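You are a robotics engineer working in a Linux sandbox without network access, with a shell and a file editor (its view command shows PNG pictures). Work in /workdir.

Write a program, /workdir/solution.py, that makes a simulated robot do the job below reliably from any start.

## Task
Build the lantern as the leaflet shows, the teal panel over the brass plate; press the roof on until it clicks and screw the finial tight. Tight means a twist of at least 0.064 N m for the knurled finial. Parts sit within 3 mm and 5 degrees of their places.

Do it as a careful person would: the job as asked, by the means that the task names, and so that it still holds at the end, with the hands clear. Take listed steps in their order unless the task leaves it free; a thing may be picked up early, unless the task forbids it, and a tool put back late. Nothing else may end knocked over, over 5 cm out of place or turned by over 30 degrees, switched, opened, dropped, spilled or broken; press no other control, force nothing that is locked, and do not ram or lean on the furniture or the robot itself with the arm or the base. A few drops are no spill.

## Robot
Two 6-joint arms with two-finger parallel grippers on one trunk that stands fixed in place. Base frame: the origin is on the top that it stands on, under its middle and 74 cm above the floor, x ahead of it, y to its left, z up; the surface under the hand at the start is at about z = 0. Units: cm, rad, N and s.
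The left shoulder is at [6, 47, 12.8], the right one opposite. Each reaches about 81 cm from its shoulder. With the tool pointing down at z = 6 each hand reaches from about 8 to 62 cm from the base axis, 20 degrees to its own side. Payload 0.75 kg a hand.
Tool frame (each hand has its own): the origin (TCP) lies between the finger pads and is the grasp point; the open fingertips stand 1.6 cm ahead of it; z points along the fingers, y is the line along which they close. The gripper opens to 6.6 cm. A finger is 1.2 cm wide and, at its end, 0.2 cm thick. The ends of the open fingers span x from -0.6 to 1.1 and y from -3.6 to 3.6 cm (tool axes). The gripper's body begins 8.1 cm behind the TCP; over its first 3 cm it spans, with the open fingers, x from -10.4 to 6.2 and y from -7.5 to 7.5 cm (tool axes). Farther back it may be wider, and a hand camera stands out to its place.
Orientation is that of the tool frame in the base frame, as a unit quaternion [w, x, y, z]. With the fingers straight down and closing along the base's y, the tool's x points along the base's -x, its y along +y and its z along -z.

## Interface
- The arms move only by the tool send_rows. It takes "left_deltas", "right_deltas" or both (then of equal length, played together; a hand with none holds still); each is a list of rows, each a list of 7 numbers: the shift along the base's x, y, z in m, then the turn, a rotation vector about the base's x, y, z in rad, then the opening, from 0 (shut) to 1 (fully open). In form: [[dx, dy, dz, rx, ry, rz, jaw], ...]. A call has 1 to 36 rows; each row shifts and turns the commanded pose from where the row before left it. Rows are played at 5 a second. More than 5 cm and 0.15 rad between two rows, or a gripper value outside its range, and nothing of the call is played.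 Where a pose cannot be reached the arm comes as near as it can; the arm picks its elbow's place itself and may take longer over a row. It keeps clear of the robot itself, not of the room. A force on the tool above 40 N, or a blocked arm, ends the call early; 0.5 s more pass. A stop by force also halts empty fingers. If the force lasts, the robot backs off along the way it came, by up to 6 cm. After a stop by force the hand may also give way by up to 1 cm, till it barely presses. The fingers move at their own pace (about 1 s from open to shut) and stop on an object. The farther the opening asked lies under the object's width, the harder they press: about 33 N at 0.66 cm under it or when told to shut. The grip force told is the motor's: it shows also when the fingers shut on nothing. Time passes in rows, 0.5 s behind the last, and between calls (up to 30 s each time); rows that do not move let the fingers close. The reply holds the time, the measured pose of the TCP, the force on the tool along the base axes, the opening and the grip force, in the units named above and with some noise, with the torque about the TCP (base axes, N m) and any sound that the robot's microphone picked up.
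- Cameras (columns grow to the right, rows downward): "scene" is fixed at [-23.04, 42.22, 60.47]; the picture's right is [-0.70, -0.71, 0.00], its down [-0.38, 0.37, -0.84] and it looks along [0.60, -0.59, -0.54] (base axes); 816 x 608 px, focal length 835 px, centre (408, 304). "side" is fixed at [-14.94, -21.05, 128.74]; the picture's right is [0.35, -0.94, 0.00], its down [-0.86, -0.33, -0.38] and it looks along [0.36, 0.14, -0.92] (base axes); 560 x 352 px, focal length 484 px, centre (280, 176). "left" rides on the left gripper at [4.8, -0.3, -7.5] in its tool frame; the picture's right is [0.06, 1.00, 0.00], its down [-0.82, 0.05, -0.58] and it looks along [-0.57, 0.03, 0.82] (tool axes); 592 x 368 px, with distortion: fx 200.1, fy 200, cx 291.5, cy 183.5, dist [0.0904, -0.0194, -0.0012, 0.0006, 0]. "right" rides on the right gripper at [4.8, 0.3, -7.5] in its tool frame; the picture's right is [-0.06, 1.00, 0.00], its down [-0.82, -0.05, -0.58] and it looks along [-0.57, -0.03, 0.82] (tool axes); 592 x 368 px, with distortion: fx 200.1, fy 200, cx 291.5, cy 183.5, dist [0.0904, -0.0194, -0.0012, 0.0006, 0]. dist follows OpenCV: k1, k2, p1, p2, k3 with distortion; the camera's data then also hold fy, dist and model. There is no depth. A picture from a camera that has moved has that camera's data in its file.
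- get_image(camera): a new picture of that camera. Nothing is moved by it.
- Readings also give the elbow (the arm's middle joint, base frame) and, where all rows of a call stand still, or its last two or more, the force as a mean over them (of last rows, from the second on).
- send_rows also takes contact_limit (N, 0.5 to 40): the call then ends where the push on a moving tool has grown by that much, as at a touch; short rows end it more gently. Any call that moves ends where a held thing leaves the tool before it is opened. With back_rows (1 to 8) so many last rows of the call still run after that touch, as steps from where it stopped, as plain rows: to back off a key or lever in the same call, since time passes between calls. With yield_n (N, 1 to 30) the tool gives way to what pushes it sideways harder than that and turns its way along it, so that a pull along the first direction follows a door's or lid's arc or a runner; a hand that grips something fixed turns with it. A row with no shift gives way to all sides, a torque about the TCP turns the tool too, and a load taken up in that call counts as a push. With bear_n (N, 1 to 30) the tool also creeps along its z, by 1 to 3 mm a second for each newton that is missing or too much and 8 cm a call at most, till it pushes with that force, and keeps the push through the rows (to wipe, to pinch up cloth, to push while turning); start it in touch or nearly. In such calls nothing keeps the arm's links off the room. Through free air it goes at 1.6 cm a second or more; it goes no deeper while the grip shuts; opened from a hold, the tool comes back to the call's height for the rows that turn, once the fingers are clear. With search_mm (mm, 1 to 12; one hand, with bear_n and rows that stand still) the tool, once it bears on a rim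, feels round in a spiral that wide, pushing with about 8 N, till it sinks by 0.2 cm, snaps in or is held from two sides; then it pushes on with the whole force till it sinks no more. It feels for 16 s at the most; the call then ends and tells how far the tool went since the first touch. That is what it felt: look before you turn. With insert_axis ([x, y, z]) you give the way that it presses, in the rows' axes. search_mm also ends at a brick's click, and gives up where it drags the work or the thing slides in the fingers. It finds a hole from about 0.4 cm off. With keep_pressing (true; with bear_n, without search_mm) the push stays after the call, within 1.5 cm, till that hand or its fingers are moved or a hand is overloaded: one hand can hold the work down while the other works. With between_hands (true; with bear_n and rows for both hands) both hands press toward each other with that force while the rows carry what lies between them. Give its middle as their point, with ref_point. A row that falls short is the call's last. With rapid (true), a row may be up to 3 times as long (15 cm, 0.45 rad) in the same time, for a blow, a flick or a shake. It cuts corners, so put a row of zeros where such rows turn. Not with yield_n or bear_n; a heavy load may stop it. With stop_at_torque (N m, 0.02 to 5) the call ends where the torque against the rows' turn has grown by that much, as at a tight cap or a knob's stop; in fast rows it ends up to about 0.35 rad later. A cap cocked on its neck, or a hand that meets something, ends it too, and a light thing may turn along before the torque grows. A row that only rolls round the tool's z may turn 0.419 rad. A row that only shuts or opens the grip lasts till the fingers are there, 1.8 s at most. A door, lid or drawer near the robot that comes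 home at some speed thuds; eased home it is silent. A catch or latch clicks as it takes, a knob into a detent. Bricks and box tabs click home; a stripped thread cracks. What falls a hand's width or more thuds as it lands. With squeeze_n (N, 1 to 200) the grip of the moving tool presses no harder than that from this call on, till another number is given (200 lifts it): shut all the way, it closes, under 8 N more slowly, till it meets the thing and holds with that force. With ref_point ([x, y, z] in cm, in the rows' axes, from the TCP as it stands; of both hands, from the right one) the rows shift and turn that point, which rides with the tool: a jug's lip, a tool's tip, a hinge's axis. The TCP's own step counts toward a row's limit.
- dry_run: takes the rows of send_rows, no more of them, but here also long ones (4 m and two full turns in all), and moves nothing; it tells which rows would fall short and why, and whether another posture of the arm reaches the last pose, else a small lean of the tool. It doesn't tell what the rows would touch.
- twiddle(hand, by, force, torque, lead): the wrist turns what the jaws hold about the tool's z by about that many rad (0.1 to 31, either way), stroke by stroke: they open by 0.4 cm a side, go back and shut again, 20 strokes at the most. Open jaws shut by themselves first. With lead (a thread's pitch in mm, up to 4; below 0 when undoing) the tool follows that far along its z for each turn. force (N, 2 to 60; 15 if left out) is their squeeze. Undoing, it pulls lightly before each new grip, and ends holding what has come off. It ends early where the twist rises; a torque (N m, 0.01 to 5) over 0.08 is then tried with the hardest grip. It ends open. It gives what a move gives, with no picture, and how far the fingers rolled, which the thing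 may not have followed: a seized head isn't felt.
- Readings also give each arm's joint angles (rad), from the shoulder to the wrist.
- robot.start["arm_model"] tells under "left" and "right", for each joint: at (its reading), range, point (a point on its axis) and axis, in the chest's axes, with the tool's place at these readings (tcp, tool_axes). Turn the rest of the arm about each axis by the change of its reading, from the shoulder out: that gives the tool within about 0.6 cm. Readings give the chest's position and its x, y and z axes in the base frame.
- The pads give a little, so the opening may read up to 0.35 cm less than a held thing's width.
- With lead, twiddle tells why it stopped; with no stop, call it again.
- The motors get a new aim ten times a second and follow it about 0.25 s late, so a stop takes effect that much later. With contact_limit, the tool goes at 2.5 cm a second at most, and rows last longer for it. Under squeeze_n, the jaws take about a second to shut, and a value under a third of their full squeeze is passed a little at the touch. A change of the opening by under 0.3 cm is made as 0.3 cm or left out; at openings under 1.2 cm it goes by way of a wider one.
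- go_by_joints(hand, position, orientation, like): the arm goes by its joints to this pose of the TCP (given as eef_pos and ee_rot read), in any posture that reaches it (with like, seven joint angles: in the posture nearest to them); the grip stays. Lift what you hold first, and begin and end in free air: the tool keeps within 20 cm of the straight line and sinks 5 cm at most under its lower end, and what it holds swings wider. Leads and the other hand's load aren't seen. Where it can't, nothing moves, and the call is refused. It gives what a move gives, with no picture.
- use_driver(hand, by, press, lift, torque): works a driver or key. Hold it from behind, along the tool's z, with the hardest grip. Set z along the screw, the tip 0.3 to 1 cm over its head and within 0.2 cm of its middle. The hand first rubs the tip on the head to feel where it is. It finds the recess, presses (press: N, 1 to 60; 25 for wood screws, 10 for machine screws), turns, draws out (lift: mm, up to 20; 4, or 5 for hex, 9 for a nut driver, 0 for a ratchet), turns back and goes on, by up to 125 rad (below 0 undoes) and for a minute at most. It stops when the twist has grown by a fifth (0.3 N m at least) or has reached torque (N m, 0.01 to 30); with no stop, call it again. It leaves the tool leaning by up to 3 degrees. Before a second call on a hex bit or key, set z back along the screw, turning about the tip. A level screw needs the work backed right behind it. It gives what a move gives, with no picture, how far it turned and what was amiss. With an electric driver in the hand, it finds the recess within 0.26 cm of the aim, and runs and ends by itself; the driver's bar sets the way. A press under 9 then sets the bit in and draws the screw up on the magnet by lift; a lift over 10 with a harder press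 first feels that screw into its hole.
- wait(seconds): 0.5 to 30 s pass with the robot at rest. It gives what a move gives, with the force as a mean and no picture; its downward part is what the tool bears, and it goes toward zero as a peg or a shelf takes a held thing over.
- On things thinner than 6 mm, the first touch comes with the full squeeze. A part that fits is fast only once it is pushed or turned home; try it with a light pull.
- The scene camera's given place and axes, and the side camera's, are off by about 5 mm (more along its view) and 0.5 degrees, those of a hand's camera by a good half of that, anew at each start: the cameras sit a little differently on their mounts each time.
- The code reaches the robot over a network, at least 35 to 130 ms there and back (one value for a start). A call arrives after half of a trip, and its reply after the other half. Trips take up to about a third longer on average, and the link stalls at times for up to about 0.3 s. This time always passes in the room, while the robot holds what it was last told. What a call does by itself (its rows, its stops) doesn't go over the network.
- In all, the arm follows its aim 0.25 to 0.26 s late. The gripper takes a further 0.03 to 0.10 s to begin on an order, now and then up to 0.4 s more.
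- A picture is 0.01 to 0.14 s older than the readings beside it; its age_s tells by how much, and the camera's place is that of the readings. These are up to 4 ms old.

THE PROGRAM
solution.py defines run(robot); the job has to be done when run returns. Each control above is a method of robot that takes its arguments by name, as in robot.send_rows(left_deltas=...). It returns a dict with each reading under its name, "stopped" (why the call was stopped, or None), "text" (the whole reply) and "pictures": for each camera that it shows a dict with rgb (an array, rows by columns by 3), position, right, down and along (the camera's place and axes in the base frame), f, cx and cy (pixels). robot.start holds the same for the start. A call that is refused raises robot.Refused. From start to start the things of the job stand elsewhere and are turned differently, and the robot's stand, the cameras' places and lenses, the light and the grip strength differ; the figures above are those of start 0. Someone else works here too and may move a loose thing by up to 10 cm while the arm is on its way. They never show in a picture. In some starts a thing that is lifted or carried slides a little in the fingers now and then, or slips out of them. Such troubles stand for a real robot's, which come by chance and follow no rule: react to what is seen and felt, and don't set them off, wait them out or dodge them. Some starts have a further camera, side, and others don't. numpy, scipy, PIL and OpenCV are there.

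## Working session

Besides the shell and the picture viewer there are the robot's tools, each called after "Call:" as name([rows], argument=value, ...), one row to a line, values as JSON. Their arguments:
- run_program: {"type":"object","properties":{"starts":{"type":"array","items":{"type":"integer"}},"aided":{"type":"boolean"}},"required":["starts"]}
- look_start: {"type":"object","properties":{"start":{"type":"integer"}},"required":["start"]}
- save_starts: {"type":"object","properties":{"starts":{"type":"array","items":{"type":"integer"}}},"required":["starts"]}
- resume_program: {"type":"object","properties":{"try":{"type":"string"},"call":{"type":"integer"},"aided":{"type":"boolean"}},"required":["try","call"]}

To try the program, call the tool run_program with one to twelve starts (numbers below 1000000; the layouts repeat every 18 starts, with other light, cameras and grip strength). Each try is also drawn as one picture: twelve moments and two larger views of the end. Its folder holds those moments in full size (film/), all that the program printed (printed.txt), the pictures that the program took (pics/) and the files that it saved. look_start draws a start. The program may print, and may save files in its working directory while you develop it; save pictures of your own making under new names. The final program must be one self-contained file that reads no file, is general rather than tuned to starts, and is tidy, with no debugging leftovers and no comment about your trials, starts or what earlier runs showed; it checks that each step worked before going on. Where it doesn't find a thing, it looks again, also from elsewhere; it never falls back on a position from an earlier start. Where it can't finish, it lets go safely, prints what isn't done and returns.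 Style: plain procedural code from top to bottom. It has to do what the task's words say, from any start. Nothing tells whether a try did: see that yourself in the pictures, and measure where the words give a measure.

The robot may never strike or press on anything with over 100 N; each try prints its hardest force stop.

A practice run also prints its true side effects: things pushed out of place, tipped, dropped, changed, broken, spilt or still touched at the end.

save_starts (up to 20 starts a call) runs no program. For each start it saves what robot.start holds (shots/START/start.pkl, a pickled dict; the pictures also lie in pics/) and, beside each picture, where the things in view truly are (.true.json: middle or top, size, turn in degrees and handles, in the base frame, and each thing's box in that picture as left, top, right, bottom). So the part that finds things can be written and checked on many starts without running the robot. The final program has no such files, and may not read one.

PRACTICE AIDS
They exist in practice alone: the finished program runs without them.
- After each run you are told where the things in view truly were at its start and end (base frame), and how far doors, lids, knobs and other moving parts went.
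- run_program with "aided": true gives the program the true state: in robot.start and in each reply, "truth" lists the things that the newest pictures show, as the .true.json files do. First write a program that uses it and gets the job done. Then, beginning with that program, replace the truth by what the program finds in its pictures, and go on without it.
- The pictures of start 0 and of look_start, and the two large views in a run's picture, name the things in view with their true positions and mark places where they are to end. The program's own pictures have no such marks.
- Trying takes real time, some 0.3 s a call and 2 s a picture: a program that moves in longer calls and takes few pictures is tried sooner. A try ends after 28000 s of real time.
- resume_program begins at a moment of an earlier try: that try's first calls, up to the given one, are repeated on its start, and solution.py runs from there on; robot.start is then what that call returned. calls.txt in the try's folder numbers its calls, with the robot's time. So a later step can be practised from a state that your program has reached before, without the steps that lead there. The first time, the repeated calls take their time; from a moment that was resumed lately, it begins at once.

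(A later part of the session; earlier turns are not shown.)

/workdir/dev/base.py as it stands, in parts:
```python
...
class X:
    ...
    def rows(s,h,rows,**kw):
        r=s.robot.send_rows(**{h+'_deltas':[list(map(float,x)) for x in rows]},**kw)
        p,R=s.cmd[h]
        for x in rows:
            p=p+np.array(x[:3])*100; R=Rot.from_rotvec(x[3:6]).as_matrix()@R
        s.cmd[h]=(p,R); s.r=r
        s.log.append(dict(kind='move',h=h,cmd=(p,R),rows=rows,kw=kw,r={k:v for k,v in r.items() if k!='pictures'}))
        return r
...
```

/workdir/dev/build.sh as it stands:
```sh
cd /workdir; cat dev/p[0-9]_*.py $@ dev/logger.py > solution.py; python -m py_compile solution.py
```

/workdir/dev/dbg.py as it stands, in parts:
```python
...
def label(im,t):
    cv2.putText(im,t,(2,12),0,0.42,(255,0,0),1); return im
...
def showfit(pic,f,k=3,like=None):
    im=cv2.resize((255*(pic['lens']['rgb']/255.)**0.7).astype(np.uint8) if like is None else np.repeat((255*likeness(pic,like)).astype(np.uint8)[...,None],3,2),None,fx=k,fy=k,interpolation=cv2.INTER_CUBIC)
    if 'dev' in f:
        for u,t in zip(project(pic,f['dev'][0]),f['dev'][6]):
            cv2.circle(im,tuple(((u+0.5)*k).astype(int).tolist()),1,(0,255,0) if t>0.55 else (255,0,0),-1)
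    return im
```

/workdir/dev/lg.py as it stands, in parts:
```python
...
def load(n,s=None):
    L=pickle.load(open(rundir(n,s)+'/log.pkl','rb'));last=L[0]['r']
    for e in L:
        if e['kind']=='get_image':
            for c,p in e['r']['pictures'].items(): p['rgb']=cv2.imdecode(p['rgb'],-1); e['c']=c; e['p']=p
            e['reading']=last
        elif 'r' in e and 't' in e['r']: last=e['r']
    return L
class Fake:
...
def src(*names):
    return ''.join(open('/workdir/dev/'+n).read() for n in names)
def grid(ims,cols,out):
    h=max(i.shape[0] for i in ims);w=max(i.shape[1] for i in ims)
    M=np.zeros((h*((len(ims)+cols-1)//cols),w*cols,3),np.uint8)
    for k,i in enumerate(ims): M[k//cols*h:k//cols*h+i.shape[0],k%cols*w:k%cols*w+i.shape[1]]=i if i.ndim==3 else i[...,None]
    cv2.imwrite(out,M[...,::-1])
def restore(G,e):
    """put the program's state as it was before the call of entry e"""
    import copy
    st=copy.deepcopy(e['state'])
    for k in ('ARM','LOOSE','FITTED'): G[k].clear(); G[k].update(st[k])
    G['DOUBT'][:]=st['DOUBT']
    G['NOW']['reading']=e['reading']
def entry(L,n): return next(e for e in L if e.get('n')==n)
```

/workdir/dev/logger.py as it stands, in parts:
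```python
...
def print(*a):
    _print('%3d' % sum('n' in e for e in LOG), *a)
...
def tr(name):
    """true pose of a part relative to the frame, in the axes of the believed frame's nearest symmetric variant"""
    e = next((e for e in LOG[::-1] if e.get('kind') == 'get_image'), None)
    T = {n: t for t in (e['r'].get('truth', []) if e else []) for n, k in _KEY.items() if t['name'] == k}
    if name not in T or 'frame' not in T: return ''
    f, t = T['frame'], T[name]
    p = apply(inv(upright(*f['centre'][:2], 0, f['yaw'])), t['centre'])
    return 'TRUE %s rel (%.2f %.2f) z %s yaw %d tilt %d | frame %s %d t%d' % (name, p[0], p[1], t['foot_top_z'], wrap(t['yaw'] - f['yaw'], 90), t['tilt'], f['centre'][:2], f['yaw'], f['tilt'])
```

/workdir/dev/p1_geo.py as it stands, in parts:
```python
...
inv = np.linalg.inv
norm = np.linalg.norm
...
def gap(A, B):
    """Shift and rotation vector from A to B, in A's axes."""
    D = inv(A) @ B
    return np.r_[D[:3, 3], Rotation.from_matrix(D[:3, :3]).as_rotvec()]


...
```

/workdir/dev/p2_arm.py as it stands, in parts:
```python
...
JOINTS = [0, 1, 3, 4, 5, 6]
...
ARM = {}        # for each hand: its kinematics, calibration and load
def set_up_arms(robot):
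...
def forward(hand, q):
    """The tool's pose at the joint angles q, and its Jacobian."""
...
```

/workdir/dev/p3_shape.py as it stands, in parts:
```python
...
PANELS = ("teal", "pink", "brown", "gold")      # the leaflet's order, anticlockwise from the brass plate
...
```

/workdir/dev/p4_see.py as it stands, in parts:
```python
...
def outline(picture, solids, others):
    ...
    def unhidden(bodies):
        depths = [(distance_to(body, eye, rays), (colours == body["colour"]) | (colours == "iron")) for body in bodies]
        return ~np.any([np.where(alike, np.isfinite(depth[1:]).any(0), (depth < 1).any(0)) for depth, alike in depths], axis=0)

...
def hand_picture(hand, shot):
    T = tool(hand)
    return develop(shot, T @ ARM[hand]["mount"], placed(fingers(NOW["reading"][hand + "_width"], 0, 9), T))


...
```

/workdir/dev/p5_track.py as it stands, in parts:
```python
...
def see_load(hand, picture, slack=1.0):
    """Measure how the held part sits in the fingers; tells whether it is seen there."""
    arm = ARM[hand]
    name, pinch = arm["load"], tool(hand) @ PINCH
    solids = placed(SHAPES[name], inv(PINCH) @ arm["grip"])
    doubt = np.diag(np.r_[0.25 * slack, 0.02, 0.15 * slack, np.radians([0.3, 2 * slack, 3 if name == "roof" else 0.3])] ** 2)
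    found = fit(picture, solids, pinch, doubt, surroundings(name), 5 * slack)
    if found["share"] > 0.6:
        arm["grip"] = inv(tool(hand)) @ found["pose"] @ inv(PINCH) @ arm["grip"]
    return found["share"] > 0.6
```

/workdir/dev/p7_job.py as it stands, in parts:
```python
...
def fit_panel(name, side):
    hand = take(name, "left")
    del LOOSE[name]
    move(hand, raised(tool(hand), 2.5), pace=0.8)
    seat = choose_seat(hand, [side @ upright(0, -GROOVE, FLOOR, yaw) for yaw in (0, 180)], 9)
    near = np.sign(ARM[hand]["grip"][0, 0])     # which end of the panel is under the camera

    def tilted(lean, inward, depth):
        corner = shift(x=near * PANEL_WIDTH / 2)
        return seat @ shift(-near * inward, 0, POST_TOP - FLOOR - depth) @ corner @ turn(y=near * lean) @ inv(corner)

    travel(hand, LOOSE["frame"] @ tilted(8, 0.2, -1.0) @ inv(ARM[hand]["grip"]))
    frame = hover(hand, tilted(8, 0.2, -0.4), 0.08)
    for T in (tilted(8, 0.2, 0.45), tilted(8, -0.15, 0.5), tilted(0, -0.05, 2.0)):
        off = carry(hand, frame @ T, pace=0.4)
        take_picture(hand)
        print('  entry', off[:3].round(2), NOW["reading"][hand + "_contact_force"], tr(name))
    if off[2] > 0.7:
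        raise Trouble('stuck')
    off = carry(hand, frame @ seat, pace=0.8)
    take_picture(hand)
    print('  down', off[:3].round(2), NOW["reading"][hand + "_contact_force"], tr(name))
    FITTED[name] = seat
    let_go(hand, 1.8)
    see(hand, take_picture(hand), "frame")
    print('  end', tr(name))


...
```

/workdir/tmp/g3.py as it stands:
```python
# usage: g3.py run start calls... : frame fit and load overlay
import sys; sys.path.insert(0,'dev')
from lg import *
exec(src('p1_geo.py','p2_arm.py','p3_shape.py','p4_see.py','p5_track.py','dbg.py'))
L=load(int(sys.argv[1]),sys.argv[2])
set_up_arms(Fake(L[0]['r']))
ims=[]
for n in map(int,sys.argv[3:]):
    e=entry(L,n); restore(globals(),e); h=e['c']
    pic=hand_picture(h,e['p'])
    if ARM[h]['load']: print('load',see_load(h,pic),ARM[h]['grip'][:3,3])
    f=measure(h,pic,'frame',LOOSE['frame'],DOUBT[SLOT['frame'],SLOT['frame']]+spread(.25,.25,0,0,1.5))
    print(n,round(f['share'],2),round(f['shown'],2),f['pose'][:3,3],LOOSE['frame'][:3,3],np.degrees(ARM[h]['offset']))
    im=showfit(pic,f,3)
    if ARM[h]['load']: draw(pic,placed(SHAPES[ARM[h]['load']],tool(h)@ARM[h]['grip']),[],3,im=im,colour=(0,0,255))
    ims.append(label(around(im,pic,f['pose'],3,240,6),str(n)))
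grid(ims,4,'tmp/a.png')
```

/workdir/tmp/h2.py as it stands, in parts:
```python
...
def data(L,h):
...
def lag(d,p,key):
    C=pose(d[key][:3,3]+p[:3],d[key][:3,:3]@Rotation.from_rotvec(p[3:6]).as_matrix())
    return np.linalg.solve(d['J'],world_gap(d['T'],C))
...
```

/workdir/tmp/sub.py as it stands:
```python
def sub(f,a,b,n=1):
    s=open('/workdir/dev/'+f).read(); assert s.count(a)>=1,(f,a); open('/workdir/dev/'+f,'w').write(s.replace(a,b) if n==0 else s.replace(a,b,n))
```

View /workdir/tmp/a.png

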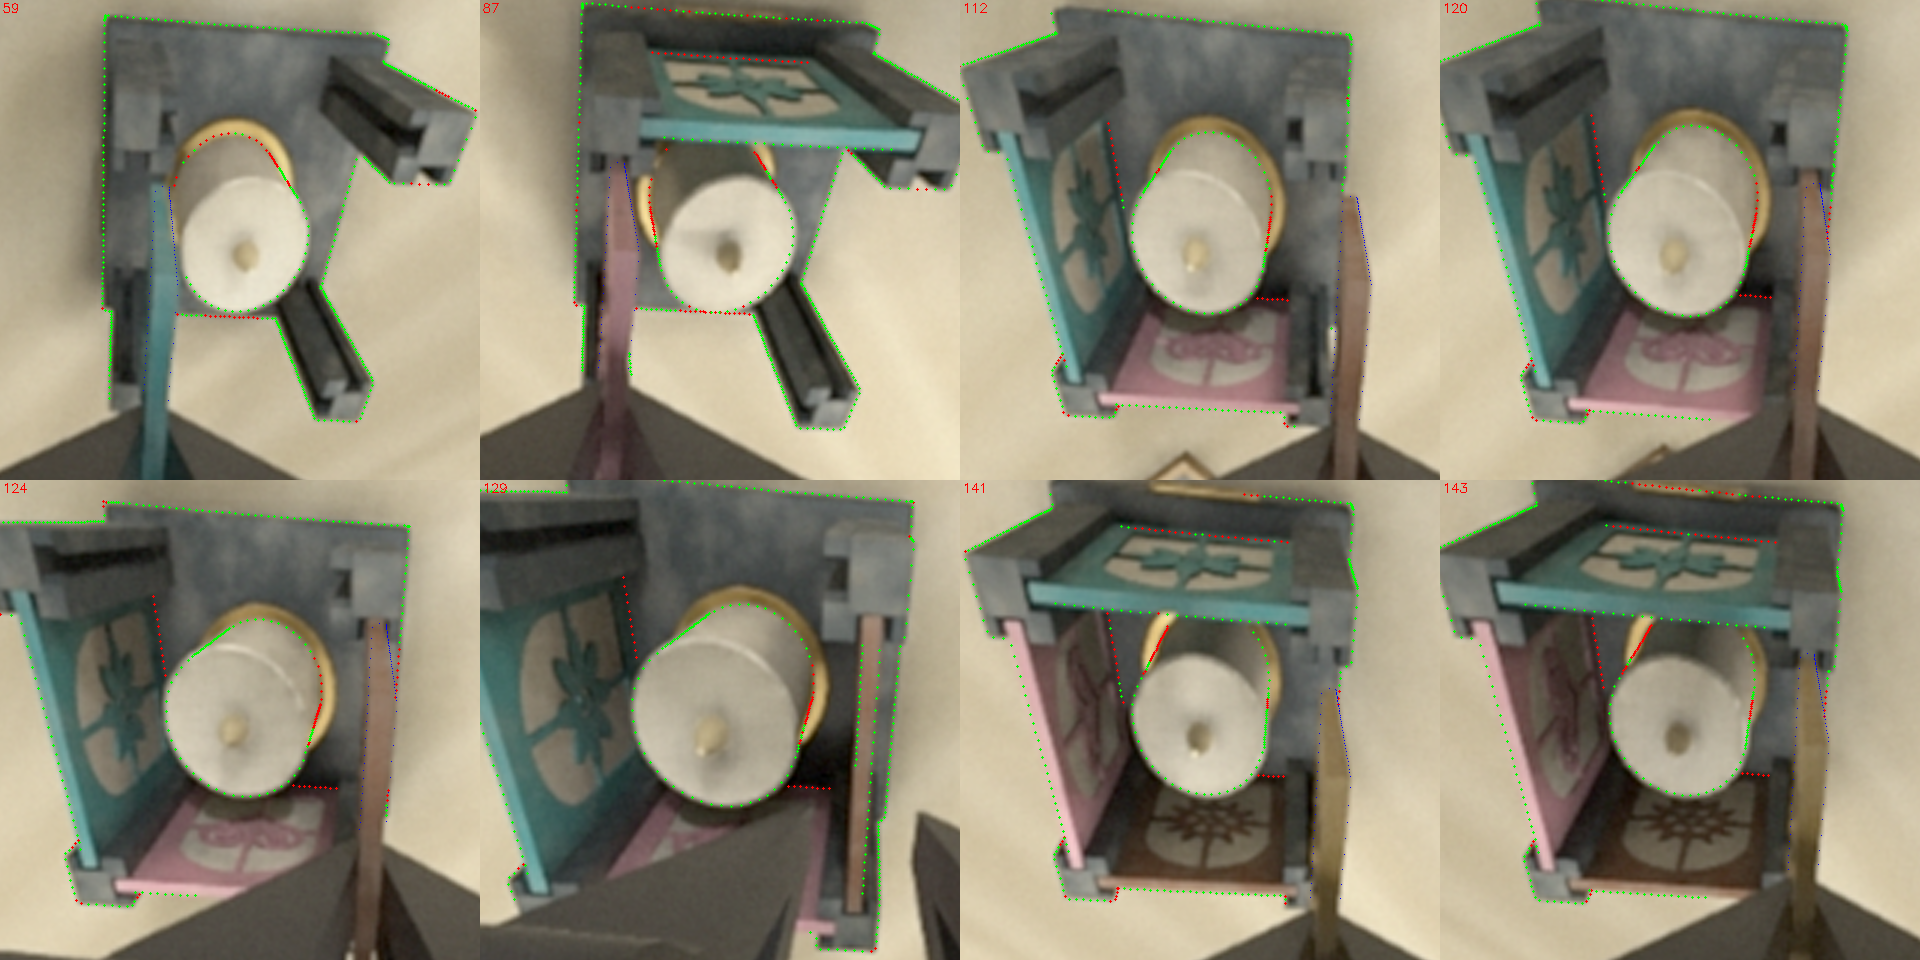

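```bash
cd /workdir && python - <<'E'
exec(open('/workdir/tmp/sub.py').read())
sub('p4_see.py','''(colours == body["colour"]) | (colours == "iron")) for''','''(colours == body["colour"]) | ("iron" in colours)) for''')
E
cat > tmp/g4.py <<'E'
# usage: g4.py run start calls... : load fit zoomed
import sys; sys.path.insert(0,'dev')
from lg import *
exec(src('p1_geo.py','p2_arm.py','p3_shape.py','p4_see.py','p5_track.py','dbg.py'))
L=load(int(sys.argv[1]),sys.argv[2])
set_up_arms(Fake(L[0]['r']))
ims=[]; _fit=fit; last={}
def fit(*a,**k):
    last['f']=_fit(*a,**k); return last['f']
for n in map(int,sys.argv[3:]):
    e=entry(L,n); restore(globals(),e); h=e['c']
    pic=hand_picture(h,e['p']); g0=ARM[h]['grip']
    ok=see_load(h,pic); f=last['f']
    print(n,ok,round(f['share'],2),g0[:3,3],ARM[h]['grip'][:3,3],np.degrees(gap(g0,ARM[h]['grip'])[3:]),ARM[h]['mount'][:3,3])
    im=showfit(pic,f,6)
    ims.append(label(im[6*60:6*230,6*270:6*310].copy() if ARM[h]['load'] in PANELS else im[6*70:6*230,6*240:6*350].copy(),str(n)))
grid(ims,8,'tmp/a.png')
E
python tmp/g4.py 11 7 59 65 85 91 112 118 141 143;python tmp/g3.py 11 7 59 87 112 120 124 129 141 143 | grep -v load;python tmp/g4.py 11 7 59 65 85 91 112 118 141 143 >/dev/null
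```

```text
59 True 0.92 [ 0.29 -0.    7.72] [0.37 0.09 7.81] [-0.59 -0.94  0.1 ] [ 5.08 -0.31 -7.88]
65 True 0.89 [0.4  0.1  7.86] [0.38 0.1  7.89] [ 0.03 -0.08 -0.03] [ 5.08 -0.29 -7.88]
85 True 1.0 [ 0.36 -0.    7.84] [ 0.4  -0.02  7.75] [ 0.27 -0.18 -0.12] [ 5.08 -0.29 -7.88]
91 True 0.97 [0.41 0.   7.74] [0.4  0.   7.74] [-0.03  0.09  0.01] [ 5.08 -0.33 -7.88]
112 True 0.85 [ 0.41 -0.    7.78] [0.58 0.03 7.67] [-0.13 -0.43 -0.1 ] [ 5.08 -0.33 -7.88]
118 True 0.82 [0.54 0.14 7.67] [0.54 0.14 7.65] [0.01 0.12 0.03] [ 5.09 -0.34 -7.87]
141 True 0.98 [ 0.33 -0.    7.71] [0.44 0.02 7.57] [-0.14 -0.01 -0.05] [ 5.09 -0.35 -7.87]
143 True 0.97 [0.44 0.02 7.57] [0.51 0.02 7.56] [ 0.02 -0.22 -0.02] [ 5.09 -0.34 -7.87]
59 0.92 0.89 [16.02  0.67  0.03] [16.06  0.57 -0.05] [-2.45 -0.41 -0.63  6.65  1.63 -0.11]
87 0.88 0.89 [15.92  0.64 -0.06] [15.89  0.64 -0.05] [-2.56 -0.52 -0.36  6.64  1.31 -0.32]
112 0.95 0.74 [15.75  0.78 -0.04] [15.9   0.65 -0.05] [-2.55 -0.47 -0.4   6.7   1.3  -0.33]
120 0.93 0.77 [15.9   0.74 -0.04] [15.87  0.64 -0.04] [-2.57 -0.42 -0.51  6.69  1.24 -0.23]
124 0.83 0.79 [15.79  0.8   0.03] [15.87  0.64 -0.04] [-2.57 -0.42 -0.51  6.69  1.24 -0.23]
129 0.96 0.85 [15.57  0.6   0.01] [15.87  0.64 -0.04] [-2.57 -0.42 -0.51  6.69  1.24 -0.23]
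141 0.91 0.67 [15.5   0.61 -0.14] [15.58  0.61 -0.05] [-2.6  -0.42 -0.47  6.69  1.21 -0.25]
143 0.9 0.76 [15.58  0.57 -0.09] [15.56  0.62 -0.05] [-2.61 -0.47 -0.46  6.66  1.23 -0.23]
```

View /workdir/tmp/a.png

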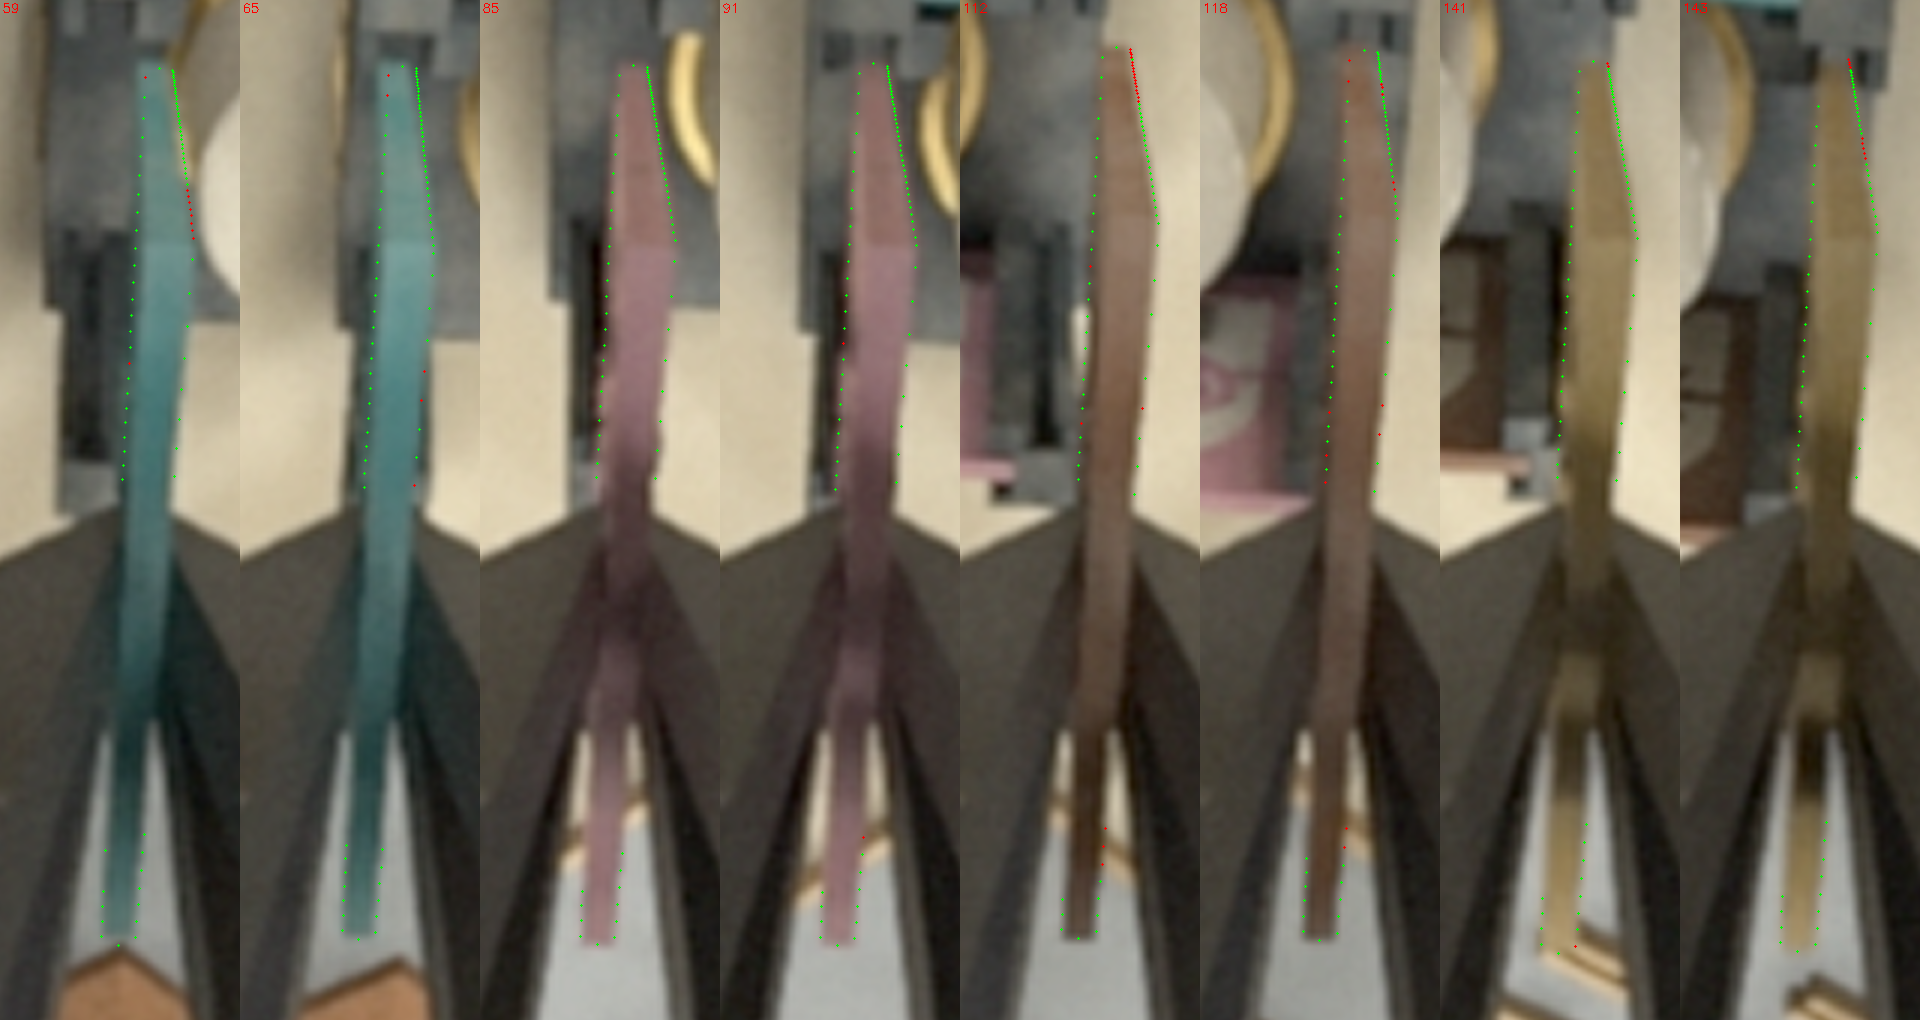

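```bash
cd /workdir && python - <<'E'
exec(open('/workdir/tmp/sub.py').read())
sub('p5_track.py','''np.r_[0.25 * slack, 0.02, 0.15 * slack, np.radians([0.3, 2 * slack, 3 if name == "roof" else 0.3])]''','''np.r_[0.25 * slack, 0.002, 0.15 * slack, np.radians([0.02, 2 * slack, 3 if name == "roof" else 0.02])]''')
sub('p7_job.py','tilted(8, 0.2, -1.0)','tilted(8, 0.2, -1.2)')
sub('p7_job.py','tilted(8, 0.2, -0.4)','tilted(8, 0.2, -0.5)')
sub('logger.py',"return 'TRUE %s rel (%.2f %.2f) z %s yaw %d tilt %d | frame %s %d t%d' % (name, p[0], p[1], t['foot_top_z'],","return 'T(%.2f %.2f) z%s y%d t%d F%s %d t%d' % (p[0], p[1], t['foot_top_z'][0],")
E
sh dev/build.sh
```

```text
(no output)
```

Call:
run_program(starts=[7], aided=true)

```text
start 7: the program ran to its end; ended at 373 s after 224 calls; force stops 0; side effects: none; picture: runs/012_start7/film.png
truly, at the start (base frame, cm): lantern frame middle [26.7, 2.6, 4.8], turned -37.0 degrees; teal lantern panel middle [36.9, 27.4, 4.5], turned -86.0 degrees; pink lantern panel middle [26.7, 26.6, 4.5], turned -86.0 degrees; brown lantern panel middle [41.6, 27.7, 4.5], turned -86.0 degrees; gold lantern panel middle [31.7, 26.9, 4.5], turned -86.0 degrees; battery candle middle [28.6, -16.1, 3.9], turned -94.0 degrees; lantern roof middle [38.1, -23.8, 3.2], turned -94.0 degrees; knurled finial middle [27.4, -25.0, 2.1], turned -94.0 degrees; panel tray middle [34.3, 27.1, 0.9], turned -86.0 degrees; lantern tray middle [33.6, -22.4, 0.6], turned -94.0 degrees; fretwork lantern leaflet middle [60.3, 5.6, 13.3], turned -88.0 degrees; pink t-shirt middle [31.5, 60.7, 2.2], its own corners (two of the hem, then the upper outer ends) [[33.8, 55.7, 0.3], [30.9, 61.1, 0.2], [37.7, 64.0, 0.1], [20.0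, 56.3, 0.2]], the middle of its top edge [28.0, 65.2, 0.2], 22% lying open
truly, at the end (base frame, cm): lantern frame middle [13.4, 2.5, 4.8], turned -77.0 degrees; teal lantern panel middle [10.1, 1.7, 5.6], turned -77.0 degrees; pink lantern panel middle [14.3, -0.8, 5.6], turned 13.0 degrees; brown lantern panel middle [16.8, 3.2, 5.6], turned -77.0 degrees; gold lantern panel middle [12.7, 5.9, 5.6], turned 14.0 degrees; battery candle middle [13.4, 2.5, 5.0], turned -79.0 degrees; lantern roof middle [13.4, 2.5, 11.6], turned -76.0 degrees; knurled finial middle [13.4, 2.5, 15.4], turned 178.0 degrees; panel tray middle [34.2, 27.1, 0.9], turned -86.0 degrees; lantern tray middle [33.6, -22.4, 0.6], turned -94.0 degrees; pink t-shirt middle [31.5, 60.7, 2.2], its own corners (two of the hem, then the upper outer ends) [[33.8, 55.7, 0.3], [30.9, 61.1, 0.2], [37.7, 64.0, 0.1], [20.0, 56.3, 0.2]], the middle of its top edge [28.0, 65.2, 0.2], 22% lying open
T(-3.47 -0.43) z9.0 y-1 t8 F[15.7, 1.0] -44 t0
166   entry [-0.12 -0.05 -0.16] [-0.3, -1.8, -1.1] T(-3.46 0.07) z7.3 y0 t0 F[15.7, 1.0] -45 t0
168   down [-0.18 -0.1   0.16] [0.4, -1.4, 1.4] T(-3.46 0.07) z1.6 y0 t0 F[15.7, 1.1] -45 t0
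172   end T(-3.46 0.07) z1.6 y0 t0 F[15.7, 1.1] -45 t0
181 roof grasp off [-0.07  0.06  0.01] [0.  0.1 0. ]
182   width 2.09
184   hover True [-0.05 -0.24  0.06] [-0.   0.  -0.2] grip [ 0.19 -0.    4.58] T(11.03 0.14) z10.6 y-1 t0 F[15.7, 1.1] -45 t0
186   over T(0.00 -0.14) z10.1 y0 t0 F[15.7, 1.1] -45 t0
188   down [ 0.02 -0.12  0.22] [2.4, 8.0, 7.4] T(-0.07 0.07) z9.1 y0 t0 F[15.7, 1.1] -45 t0
190   press [ 0.06 -0.21  0.18] [2.9, 7.5, 15.0] T(-0.07 0.07) z9.1 y0 t0 F[15.7, 1.1] -45 t0
192   press [ 0.18 -0.4   0.18] [2.7, 2.3, 25.1] T(-0.14 0.14) z9.1 y0 t0 F[15.7, 1.1] -45 t0
193    [call 193: heard: snap]
194   press [ 0.22 -0.46  0.  ] [1.4, -2.0, 35.2] T(-0.07 0.07) z9.0 y1 t0 F[15.7, 1.2] -46 t0
197   end T(0.00 0.00) z9.0 y0 t0 F[15.7, 1.2] -45 t0
205 finial grasp off [ 0.18 -0.16  0.21] [0.1 0.2 0.1]
206   width 2.11
208   hover True [-0.25 -0.19  0.17] [-0.3  0.8 -0.5] grip [ 0.17 -0.    2.07] T(0.14 -0.14) z14.9 y-4 t1 F[15.7, 1.2] -45 t0
210   hover True [-0.01  0.03  0.18] [-0.2  0.   0.2] grip [0.17 0.   2.07] T(-0.07 0.07) z14.9 y-3 t1 F[15.7, 1.2] -45 t0
212   down [0.14 0.12 0.54] [1.2, 9.1, 11.0] T(-0.07 0.21) z14.2 y-3 t1 F[15.7, 1.2] -45 t0
213    [call 213: the right tool went since the first touch: [0.22, 0.71, -0.26]]
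214   search [0.84 0.57 0.8 ] [3.4, 6.1, 20.7] T(-0.38 0.77) z14.1 y-9 t4 F[15.6, 1.4] -47 t4
215    [call 215 twiddle stopped: the arm has no room for the strokes]
215    [call 215: fingers rolled: 2.147]
215    [call 215: strokes: 5]
215    [call 215: stopped: the arm has no room for the strokes]
216   twiddle [0.84 1.69 1.08] [-0.1, 4.4, -0.1] T(0.02 1.24) z14.1 y-27 t7 F[14.0, 2.5] -75 t7
217    [call 217 twiddle stopped: the grip shut on nothing]
217    [call 217: fingers rolled: 0.0]
217    [call 217: strokes: 0]
217    [call 217: stopped: the grip shut on nothing]
218   twiddle [0.92 1.37 1.03] [-2.0, -4.6, -2.5] T(0.02 0.10) z13.9 y-14 t0 F[13.4, 2.5] -77 t0
219    [call 219 twiddle stopped: the jaws are shut, and hold nothing]
219    [call 219: fingers rolled: 0.0]
219    [call 219: strokes: 0]
219    [call 219: stopped: the jaws are shut, and hold nothing]
220   twiddle [0.88 1.35 0.93] [-0.5, -4.0, -1.4] T(0.02 0.10) z13.9 y-14 t0 F[13.4, 2.5] -77 t0
224 real 269 s, cpu 22 s
```

```bash
cd /workdir && sed -n '8,75p' runs/012_start7/printed.txt | cut -c1-150 | grep -v "width\|grasp off" | sed 's/hover True/h/; s/grip.*T(/T(/' | awk '!/ h /||1' | head -64; python - <<'E'
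import sys; sys.path.insert(0,'/workdir/dev')
from lg import *
L=load(12,7)
for n in (207,208,212,214,216,218,224):
    e=entry(L,n)
    if e['kind']=='get_image': print(n,[(t['name'][-6:],t['centre'],t['foot_top_z'],t['yaw'],t['tilt']) for t in e['r']['truth'] if t['name'][-4:] in('roof','nial')])
E
ls runs/012_start7/pics | tail -22 | grep png | tr '\n' ' '
```

```text
 29   h [-0.2  -0.07  0.27] [ 0.1  0.2 -0.3] T(0.14 -0.14) z10.9 y-3 t0 F[15.8, 1.0] -46 t0
 31   h [-0.    0.09  0.07] [ 0.1 -0.1 -0.1] T(-0.07 0.07) z10.7 y-3 t0 F[15.8, 1.0] -46 t0
 33   h [ 0.01 -0.01 -0.32] [-0.2 -0.3  0.4] T(0.07 0.07) z2.1 y-2 t0 F[15.8, 1.0] -46 t0
 35   h [0.09 0.1  0.02] [ 0.1 -0.   0.1] T(-0.07 0.21) z2.4 y-3 t0 F[15.8, 1.0] -46 t0
 37   h [-0.16  0.   -0.19] [-0.   0.5 -0.3] T(0.07 -0.07) z2.2 y-3 t1 F[15.8, 1.0] -46 t0
 39   h [-0.02 -0.07 -0.14] [-0.2  0.1  0.2] T(0.07 0.07) z2.2 y-2 t0 F[15.8, 1.0] -46 t0
 41   down [-0.09 -0.01  0.13] [-1.4, -5.6, -0.9] T(0.07 0.07) z1.6 y-3 t1 F[15.8, 0.9] -46 t0
 44   end T(0.07 0.07) z1.6 y-3 t0 F[15.8, 0.9] -46 t0
 63   h [ 0.14 -0.14  1.22] [-0.3  0.3  0.3] T(-0.72 -3.20) z11.2 y1 t8 F[15.8, 0.9] -46 t0
 65   h [ 0.    0.06 -0.22] [-0.2  0.  -0. ] T(-0.29 -3.47) z9.8 y0 t8 F[15.8, 0.9] -46 t0
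 67   h [-0.08 -0.01 -0.05] [0.  0.1 0.1] T(-0.30 -3.33) z10.0 y0 t8 F[15.8, 0.9] -46 t0
 69   h [-0.01 -0.01 -0.01] [ 0. -0.  0.] T(-0.30 -3.33) z10.0 y0 t8 F[15.8, 0.9] -46 t0
 71   entry [-0.07 -0.02  0.26] [1.0, -1.6, -0.5] T(-0.36 -3.40) z9.3 y1 t8 F[15.8, 0.9] -46 t0
 73   entry [-0.17 -0.01  0.15] [0.0, -6.0, 1.5] T(-0.51 -3.40) z9.1 y1 t8 F[15.8, 0.9] -46 t0
 75   entry [-0.08 -0.08  0.2 ] [1.1, -6.8, 1.2] T(-0.07 -3.32) z7.7 y-1 t0 F[15.8, 0.9] -45 t0
 77   down [-0.08 -0.02  0.23] [-1.9, 5.5, -3.5] T(0.00 -3.39) z1.7 y-1 t1 F[15.8, 0.9] -45 t0
 80   end T(0.07 -3.46) z1.6 y0 t0 F[15.8, 0.9] -45 t0
 89   h [-0.12 -0.01  0.98] [-0.1 -0.2 -0.5] T(3.46 -0.35) z11.0 y-1 t7 F[15.8, 0.9] -45 t0
 91   h [ 0.05  0.14 -0.37] [-0.3  0.1  0.2] T(3.61 -0.35) z9.6 y0 t8 F[15.8, 0.9] -45 t0
 93   h [ 0.1  -0.03 -0.13] [-0.1  0.1 -0.1] T(3.39 -0.42) z9.9 y0 t8 F[15.8, 0.9] -45 t0
 95   h [-0.09  0.02  0.17] [ 0.  -0.3  0.1] T(3.46 -0.21) z10.2 y0 t7 F[15.8, 0.9] -45 t0
 97   h [-0.01 -0.15  0.31] [ 0.1 -0.1  0.1] T(3.25 -0.42) z10.3 y0 t8 F[15.8, 0.9] -45 t0
 99   h [0.05 0.1  0.27] [ 0.5 -0.4  0.2] T(3.46 -0.35) z10.3 y0 t7 F[15.8, 0.9] -45 t0
102   entry [ 0.14  0.01 -0.11] [2.4, -16.3, 5.0] T(3.39 -0.42) z9.0 y0 t7 F[15.8, 0.9] -45 t0
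104   entry [ 0.02 -0.13  0.2 ] [-0.5, 1.4, -0.7] T(3.33 -0.44) z9.2 y1 t7 F[15.8, 0.8] -46 t0
106   entry [ 0.09  0.03 -0.1 ] [3.3, -12.9, 3.5] T(3.39 0.06) z7.4 y1 t1 F[15.8, 0.8] -46 t0
108   down [0.06 0.01 0.11] [1.4, -5.0, 2.0] T(3.39 0.00) z1.6 y0 t1 F[15.8, 0.9] -45 t0
111   end T(3.46 -0.07) z1.6 y0 t0 F[15.8, 0.9] -45 t0
125   h [-0.08 -0.08  0.77] [ 0.1 -0.1  0.1] T(-0.35 3.61) z10.8 y0 t8 F[15.8, 0.9] -45 t0
127   h [0.08 0.03 0.12] [-0.2  0.1  0.1] T(-0.42 3.39) z10.2 y0 t8 F[15.8, 0.9] -45 t0
129   hover False [-0.19  0.1   0.08] [ 0.3  0.4 -0.1] T(-0.14 3.39) z9.6 y-1 t8 F[15.8, 0.9] -45 t0
131   hover False [ 0.01 -0.02  0.05] [0.2 0.  0.1] T(-0.35 3.46) z9.6 y0 t7 F[15.8, 0.9] -45 t0
133   entry [ 0.05 -0.1   0.05] [-1.0, -1.0, -1.2] T(-0.42 3.54) z8.6 y0 t7 F[15.8, 0.9] -45 t0
135   entry [ 0.01 -0.16 -0.09] [0.0, -1.7, -1.4] T(-0.57 3.54) z8.5 y0 t7 F[15.7, 1.0] -45 t2
137   entry [-0.06 -0.19  0.03] [0.0, 5.7, -4.1] T(-0.01 3.47) z7.0 y-1 t1 F[15.8, 1.0] -44 t0
139   down [-0.06 -0.16  0.59] [2.2, -6.4, 11.3] T(-0.07 3.46) z1.6 y0 t0 F[15.8, 1.0] -45 t0
143   end T(-0.07 3.46) z1.6 y0 t0 F[15.8, 1.0] -45 t0
152   h [0.02 0.03 0.89] [ 0.2 -0.1 -0.1] T(-3.46 -0.49) z10.9 y0 t8 F[15.8, 1.0] -45 t0
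154   h [ 0.08 -0.07 -0.08] [0.  0.2 0.4] T(-3.54 -0.42) z9.9 y1 t8 F[15.8, 1.0] -45 t0
156   h [0.07 0.15 0.19] [ 0.2 -0.2 -0.1] T(-3.39 -0.42) z10.2 y0 t7 F[15.8, 1.0] -45 t0
158   h [-0.04 -0.12 -0.1 ] [-0.3 -0.  -0.1] T(-3.54 -0.28) z9.9 y0 t8 F[15.8, 1.0] -45 t0
160   h [-0.03 -0.07 -0.02] [-0.2  0.1 -0.2] T(-3.54 -0.28) z10.0 y0 t8 F[15.8, 1.0] -45 t0
162   entry [-0.11 -0.04  0.09] [1.2, 0.6, -0.2] T(-3.54 -0.28) z9.1 y0 t8 F[15.8, 1.0] -45 t0
164   entry [-0.25 -0.03 -0.08] [0.0, 3.5, -2.9] T(-3.47 -0.43) z9.0 y-1 t8 F[15.7, 1.0] -44 t0
166   entry [-0.12 -0.05 -0.16] [-0.3, -1.8, -1.1] T(-3.46 0.07) z7.3 y0 t0 F[15.7, 1.0] -45 t0
168   down [-0.18 -0.1   0.16] [0.4, -1.4, 1.4] T(-3.46 0.07) z1.6 y0 t0 F[15.7, 1.1] -45 t0
172   end T(-3.46 0.07) z1.6 y0 t0 F[15.7, 1.1] -45 t0
184   h [-0.05 -0.24  0.06] [-0.   0.  -0.2] T(11.03 0.14) z10.6 y-1 t0 F[15.7, 1.1] -45 t0
186   over T(0.00 -0.14) z10.1 y0 t0 F[15.7, 1.1] -45 t0
188   down [ 0.02 -0.12  0.22] [2.4, 8.0, 7.4] T(-0.07 0.07) z9.1 y0 t0 F[15.7, 1.1] -45 t0
190   press [ 0.06 -0.21  0.18] [2.9, 7.5, 15.0] T(-0.07 0.07) z9.1 y0 t0 F[15.7, 1.1] -45 t0
192   press [ 0.18 -0.4   0.18] [2.7, 2.3, 25.1] T(-0.14 0.14) z9.1 y0 t0 F[15.7, 1.1] -45 t0
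193    [call 193: heard: snap]
194   press [ 0.22 -0.46  0.  ] [1.4, -2.0, 35.2] T(-0.07 0.07) z9.0 y1 t0 F[15.7, 1.2] -46 t0
197   end T(0.00 0.00) z9.0 y0 t0 F[15.7, 1.2] -45 t0
208   h [-0.25 -0.19  0.17] [-0.3  0.8 -0.5] T(0.14 -0.14) z14.9 y-4 t1 F[15.7, 1.2] -45 t0
208 [('n roof', [15.7, 1.2, 11.6], [9.0, 14.2], -45.0, 0), ('finial', [15.7, 1.0, 16.4], [14.9, 18.0], -49.0, 1)]
212 [('n roof', [15.7, 1.3, 11.6], [9.0, 14.2], -45.0, 0), ('finial', [15.8, 1.4, 15.8], [14.2, 17.3], -48.0, 1)]
214 [('n roof', [15.8, 1.9, 11.9], [8.9, 14.9], -47.0, 4), ('finial', [15.9, 2.2, 15.8], [14.1, 17.4], -56.0, 4)]
216 [('n roof', [14.8, 2.7, 12.0], [8.9, 15.1], -74.0, 7), ('finial', [15.2, 2.8, 15.8], [14.1, 17.5], 168.0, 7)]
218 [('n roof', [13.5, 2.5, 11.6], [9.0, 14.2], -77.0, 0), ('finial', [13.5, 2.5, 15.4], [13.9, 17.0], 179.0, 0)]
224 [('n roof', [13.4, 2.5, 11.6], [9.0, 14.2], -76.0, 0), ('finial', [13.4, 2.5, 15.4], [13.9, 17.0], 178.0, 0)]
232_right.png 234_right.png 236_right.png 242_right.png 244_right.png 246_right.png 249_right.png 252_right.png 254_right.png 257_right.png 261_right.png 
```

View /workdir/runs/012_start7/film.png

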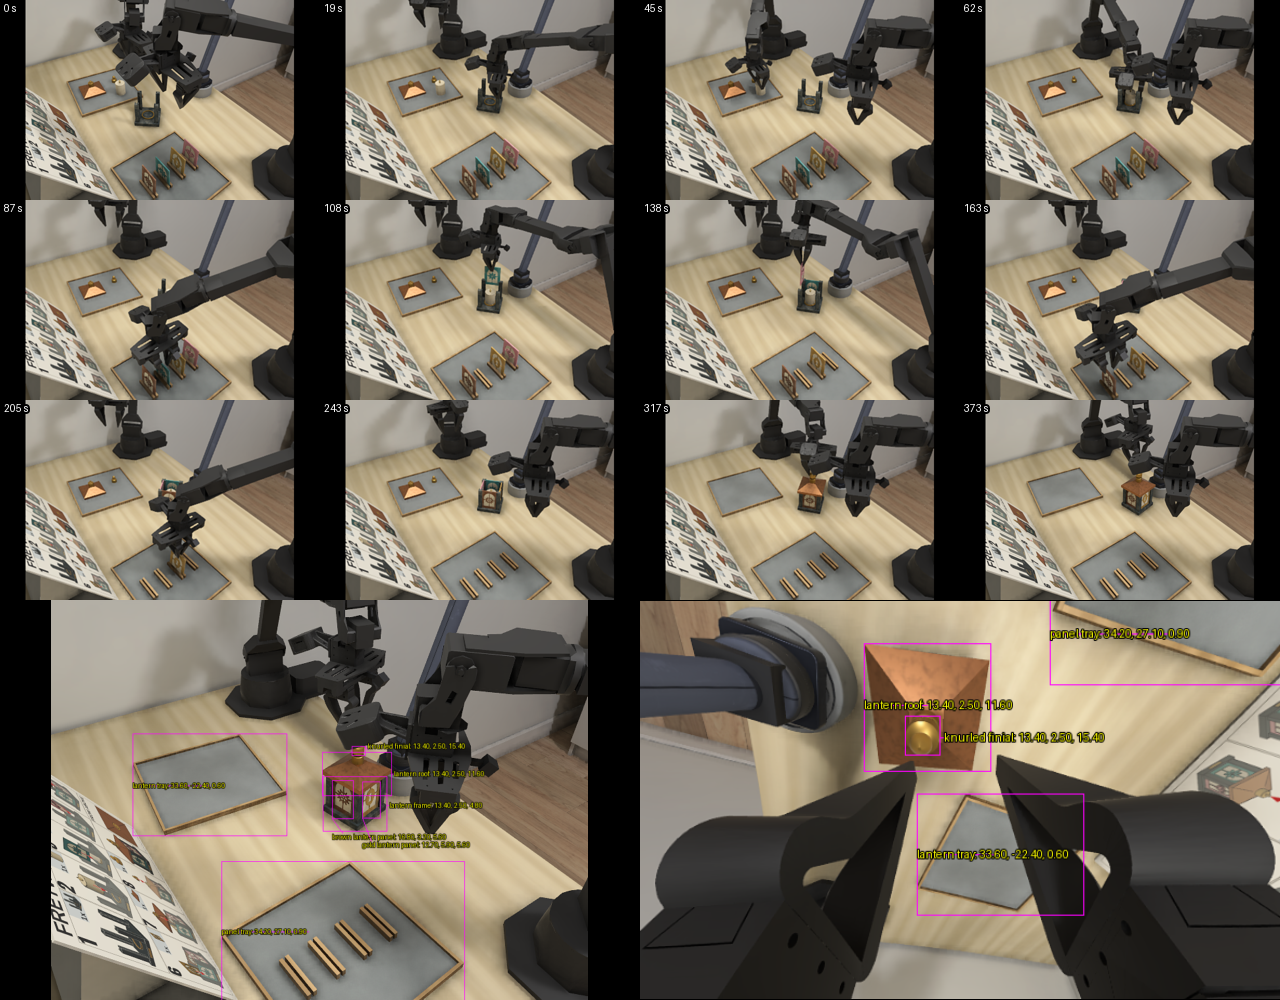

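```bash
cd /workdir
cat > tmp/h4.py <<'E'
import sys; sys.path.insert(0,'tmp')
from h2 import *
R={j:[] for j in range(6)}; KK=[]
for n,s in [a.split(':') for a in sys.argv[1:]]:
  L=load(int(n),s); set_up_arms(Fake(L[0]['r'])); last=L[0]['r']; pd={'left':np.zeros(6),'right':np.zeros(6)}
  for e in L:
    if e['kind']!='send_rows': 
        if 'r' in e and 't' in e['r']: last=e['r']
        continue
    h='left' if 'left_deltas' in e['args'] else 'right'; rows=np.array(e['args'][h+'_deltas'])
    q0=np.array(last[h+'_joint angles'])[JOINTS]; q1=np.array(e['r'][h+'_joint angles'])[JOINTS]
    if 'move' in e['where'] and len(rows)>2:
        J=forward(h,q1)[1]; tot=rows[:,:6].sum(0)*[100,100,100,1,1,1]; lead=-np.linalg.solve(J,rows[-1,:6]*[100,100,100,1,1,1])
        s_=np.sign(np.round(lead,4))
        if norm(tot[:3])<1.5 and norm(tot[3:])<0.05 and ('hover' in e['where'] or 'settle' in e['where'] or 'line_up' in e['where']):
            plan=np.linalg.solve(forward(h,(q0+q1)/2)[1],tot)+e['state']['ARM'][h]['lag']
            for j in range(6): R[j].append((plan[j]*1000,(q1-q0)[j]*1000,s_[j],pd[h][j],lead[j]*1000,h=='left'))
        pd[h]=np.where(s_!=0,s_,pd[h])
    last=e['r']
for j in range(6):
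    A=np.array(R[j]); s=A[:,2]; err=(A[:,1]-A[:,0])*s
    out=''
    for nm,m in (('same',(s!=0)&(s==A[:,3])),('rev',(s!=0)&(s!=A[:,3]))):
        for hn,hm in (('L',A[:,5]==1),('R',A[:,5]==0)):
            out+=' %s%s n%d %.1f+-%.1f |'%(nm,hn,(m&hm).sum(),err[m&hm].mean(),err[m&hm].std())
    m=s==0; print(j,out,'still n%d dq rms %.1f'%(m.sum(),np.sqrt((A[m,1]**2).mean())))
if len(sys.argv)==2:
  for j in (1,2): print(np.array(R[j])[:,:4].T.round(0).astype(int))
E
python tmp/h4.py 12:7 2>/dev/null
cat > tmp/h5.py <<'E'
import sys; sys.path.insert(0,'tmp')
from h2 import *
L=load(11,7)
for h in ('left','right'):
    D=data(L,h); byn={e.get('n'):e for e in L}
    X=[];Y=[]
    for d in D:
        r=byn[d['n']]['r']; w=np.r_[np.array(r[h+'_contact_force'])/100,r[h+'_moment']]
        tau=d['J'].T@w; Ji=np.linalg.inv(d['J']); M=-np.c_[Ji[:,:3],Ji[:,3:]@d['C'][:3,:3]]
        l=lag(d,np.zeros(6),'C')
        for j in range(6):
            row=np.zeros(18); row[:6]=M[j]; row[6+j]=-tau[j]; row[12+j]=d['J'][2,j]/50*(j in(1,2)); X.append(row); Y.append(l[j])
    X=np.array(X);Y=np.array(Y); p=np.linalg.lstsq(X,Y,rcond=None)[0]
    print(h,'compliance mrad/Nm',p[6:12]*1000,'sag',p[12:]*1000,'res',(Y-X@p).reshape(-1,6).std(0)*1000)
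E
python tmp/h5.py
```

```text
0  sameL n10 1.0+-1.0 | sameR n2 0.4+-0.5 | revL n10 -0.3+-1.8 | revR n4 -0.6+-0.8 | still n6 dq rms 0.4
1  sameL n16 -0.9+-3.4 | sameR n7 -0.5+-1.7 | revL n5 -2.8+-1.8 | revR n3 0.9+-2.2 | still n1 dq rms 0.0
2  sameL n8 -0.6+-3.1 | sameR n6 2.6+-2.4 | revL n14 1.0+-3.2 | revR n4 2.3+-4.6 | still n0 dq rms nan
3  sameL n9 1.3+-1.7 | sameR n3 -1.1+-1.5 | revL n11 0.7+-2.6 | revR n7 -0.1+-2.8 | still n2 dq rms 0.7
4  sameL n9 0.3+-2.8 | sameR n5 0.5+-3.3 | revL n13 2.2+-3.5 | revR n5 -1.5+-3.5 | still n0 dq rms nan
5  sameL n8 2.6+-4.2 | sameR n5 1.0+-2.3 | revL n13 -0.3+-2.2 | revR n5 0.7+-2.1 | still n1 dq rms 0.0
[[  4  18   7  -2  -3  -4  -7   5  15  -5  -1  -9 -13  -5   5   7   7   5   2   2   4   2   2   1  -2  -2   0  18  -1  19   1   0]
 [  5  19   8   0  -2   0  -6   5  21  -3   0  -5  -7 -10   1   0   2   2   2   0   5   0   0   0  -2   0   0  19  -5  18   0   0]
 [  1   1   1  -1  -1  -1  -1   1   1  -1   0  -1  -1  -1   1   1   1   1   1   1   1   1   1   1  -1  -1  -1   1  -1   1  -1   1]
 [  1   1   1   1  -1  -1  -1   1   1   1  -1   1  -1  -1  -1   1   1  -1   1   1   1   1   1   1   1  -1  -1   1   1   1   1   1]]
[[  7  17  -3  -8   6   0  -1  -4  16   1   1  50  10   3  -3  -2  -3  -9  -1  -3  20   0   0  29  -1   9  -4  23   5  23  -5   5]
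 [  7  18  -7 -12   8  -1  -4  -5  14  -2   0  57   4   7  -5   0  -4  -7  -4   0  17   0   2  33  -8  10  -2  28  10  24 -13   0]
 [  1   1  -1  -1   1   1  -1  -1   1   1   1   1   1   1  -1  -1  -1  -1  -1  -1   1  -1  -1   1  -1   1  -1   1   1   1  -1   1]
 [ -1   1  -1   1  -1   1   1   1  -1   1   1  -1   1   1   1  -1  -1   1  -1   1  -1   1  -1  -1   1  -1   1   1   1   1   1  -1]]
left compliance mrad/Nm [ 1.99 -1.7   1.13  1.44 -0.06 28.03] sag [-0.   27.13  9.8   0.    0.    0.  ] res [1.75 7.41 4.06 2.01 3.   2.87]
right compliance mrad/Nm [ 5.21  0.46  2.6  -2.66 -0.74 77.44] sag [-0.   16.   12.93  0.    0.    0.  ] res [1.77 3.64 2.78 1.98 2.55 2.26]
```

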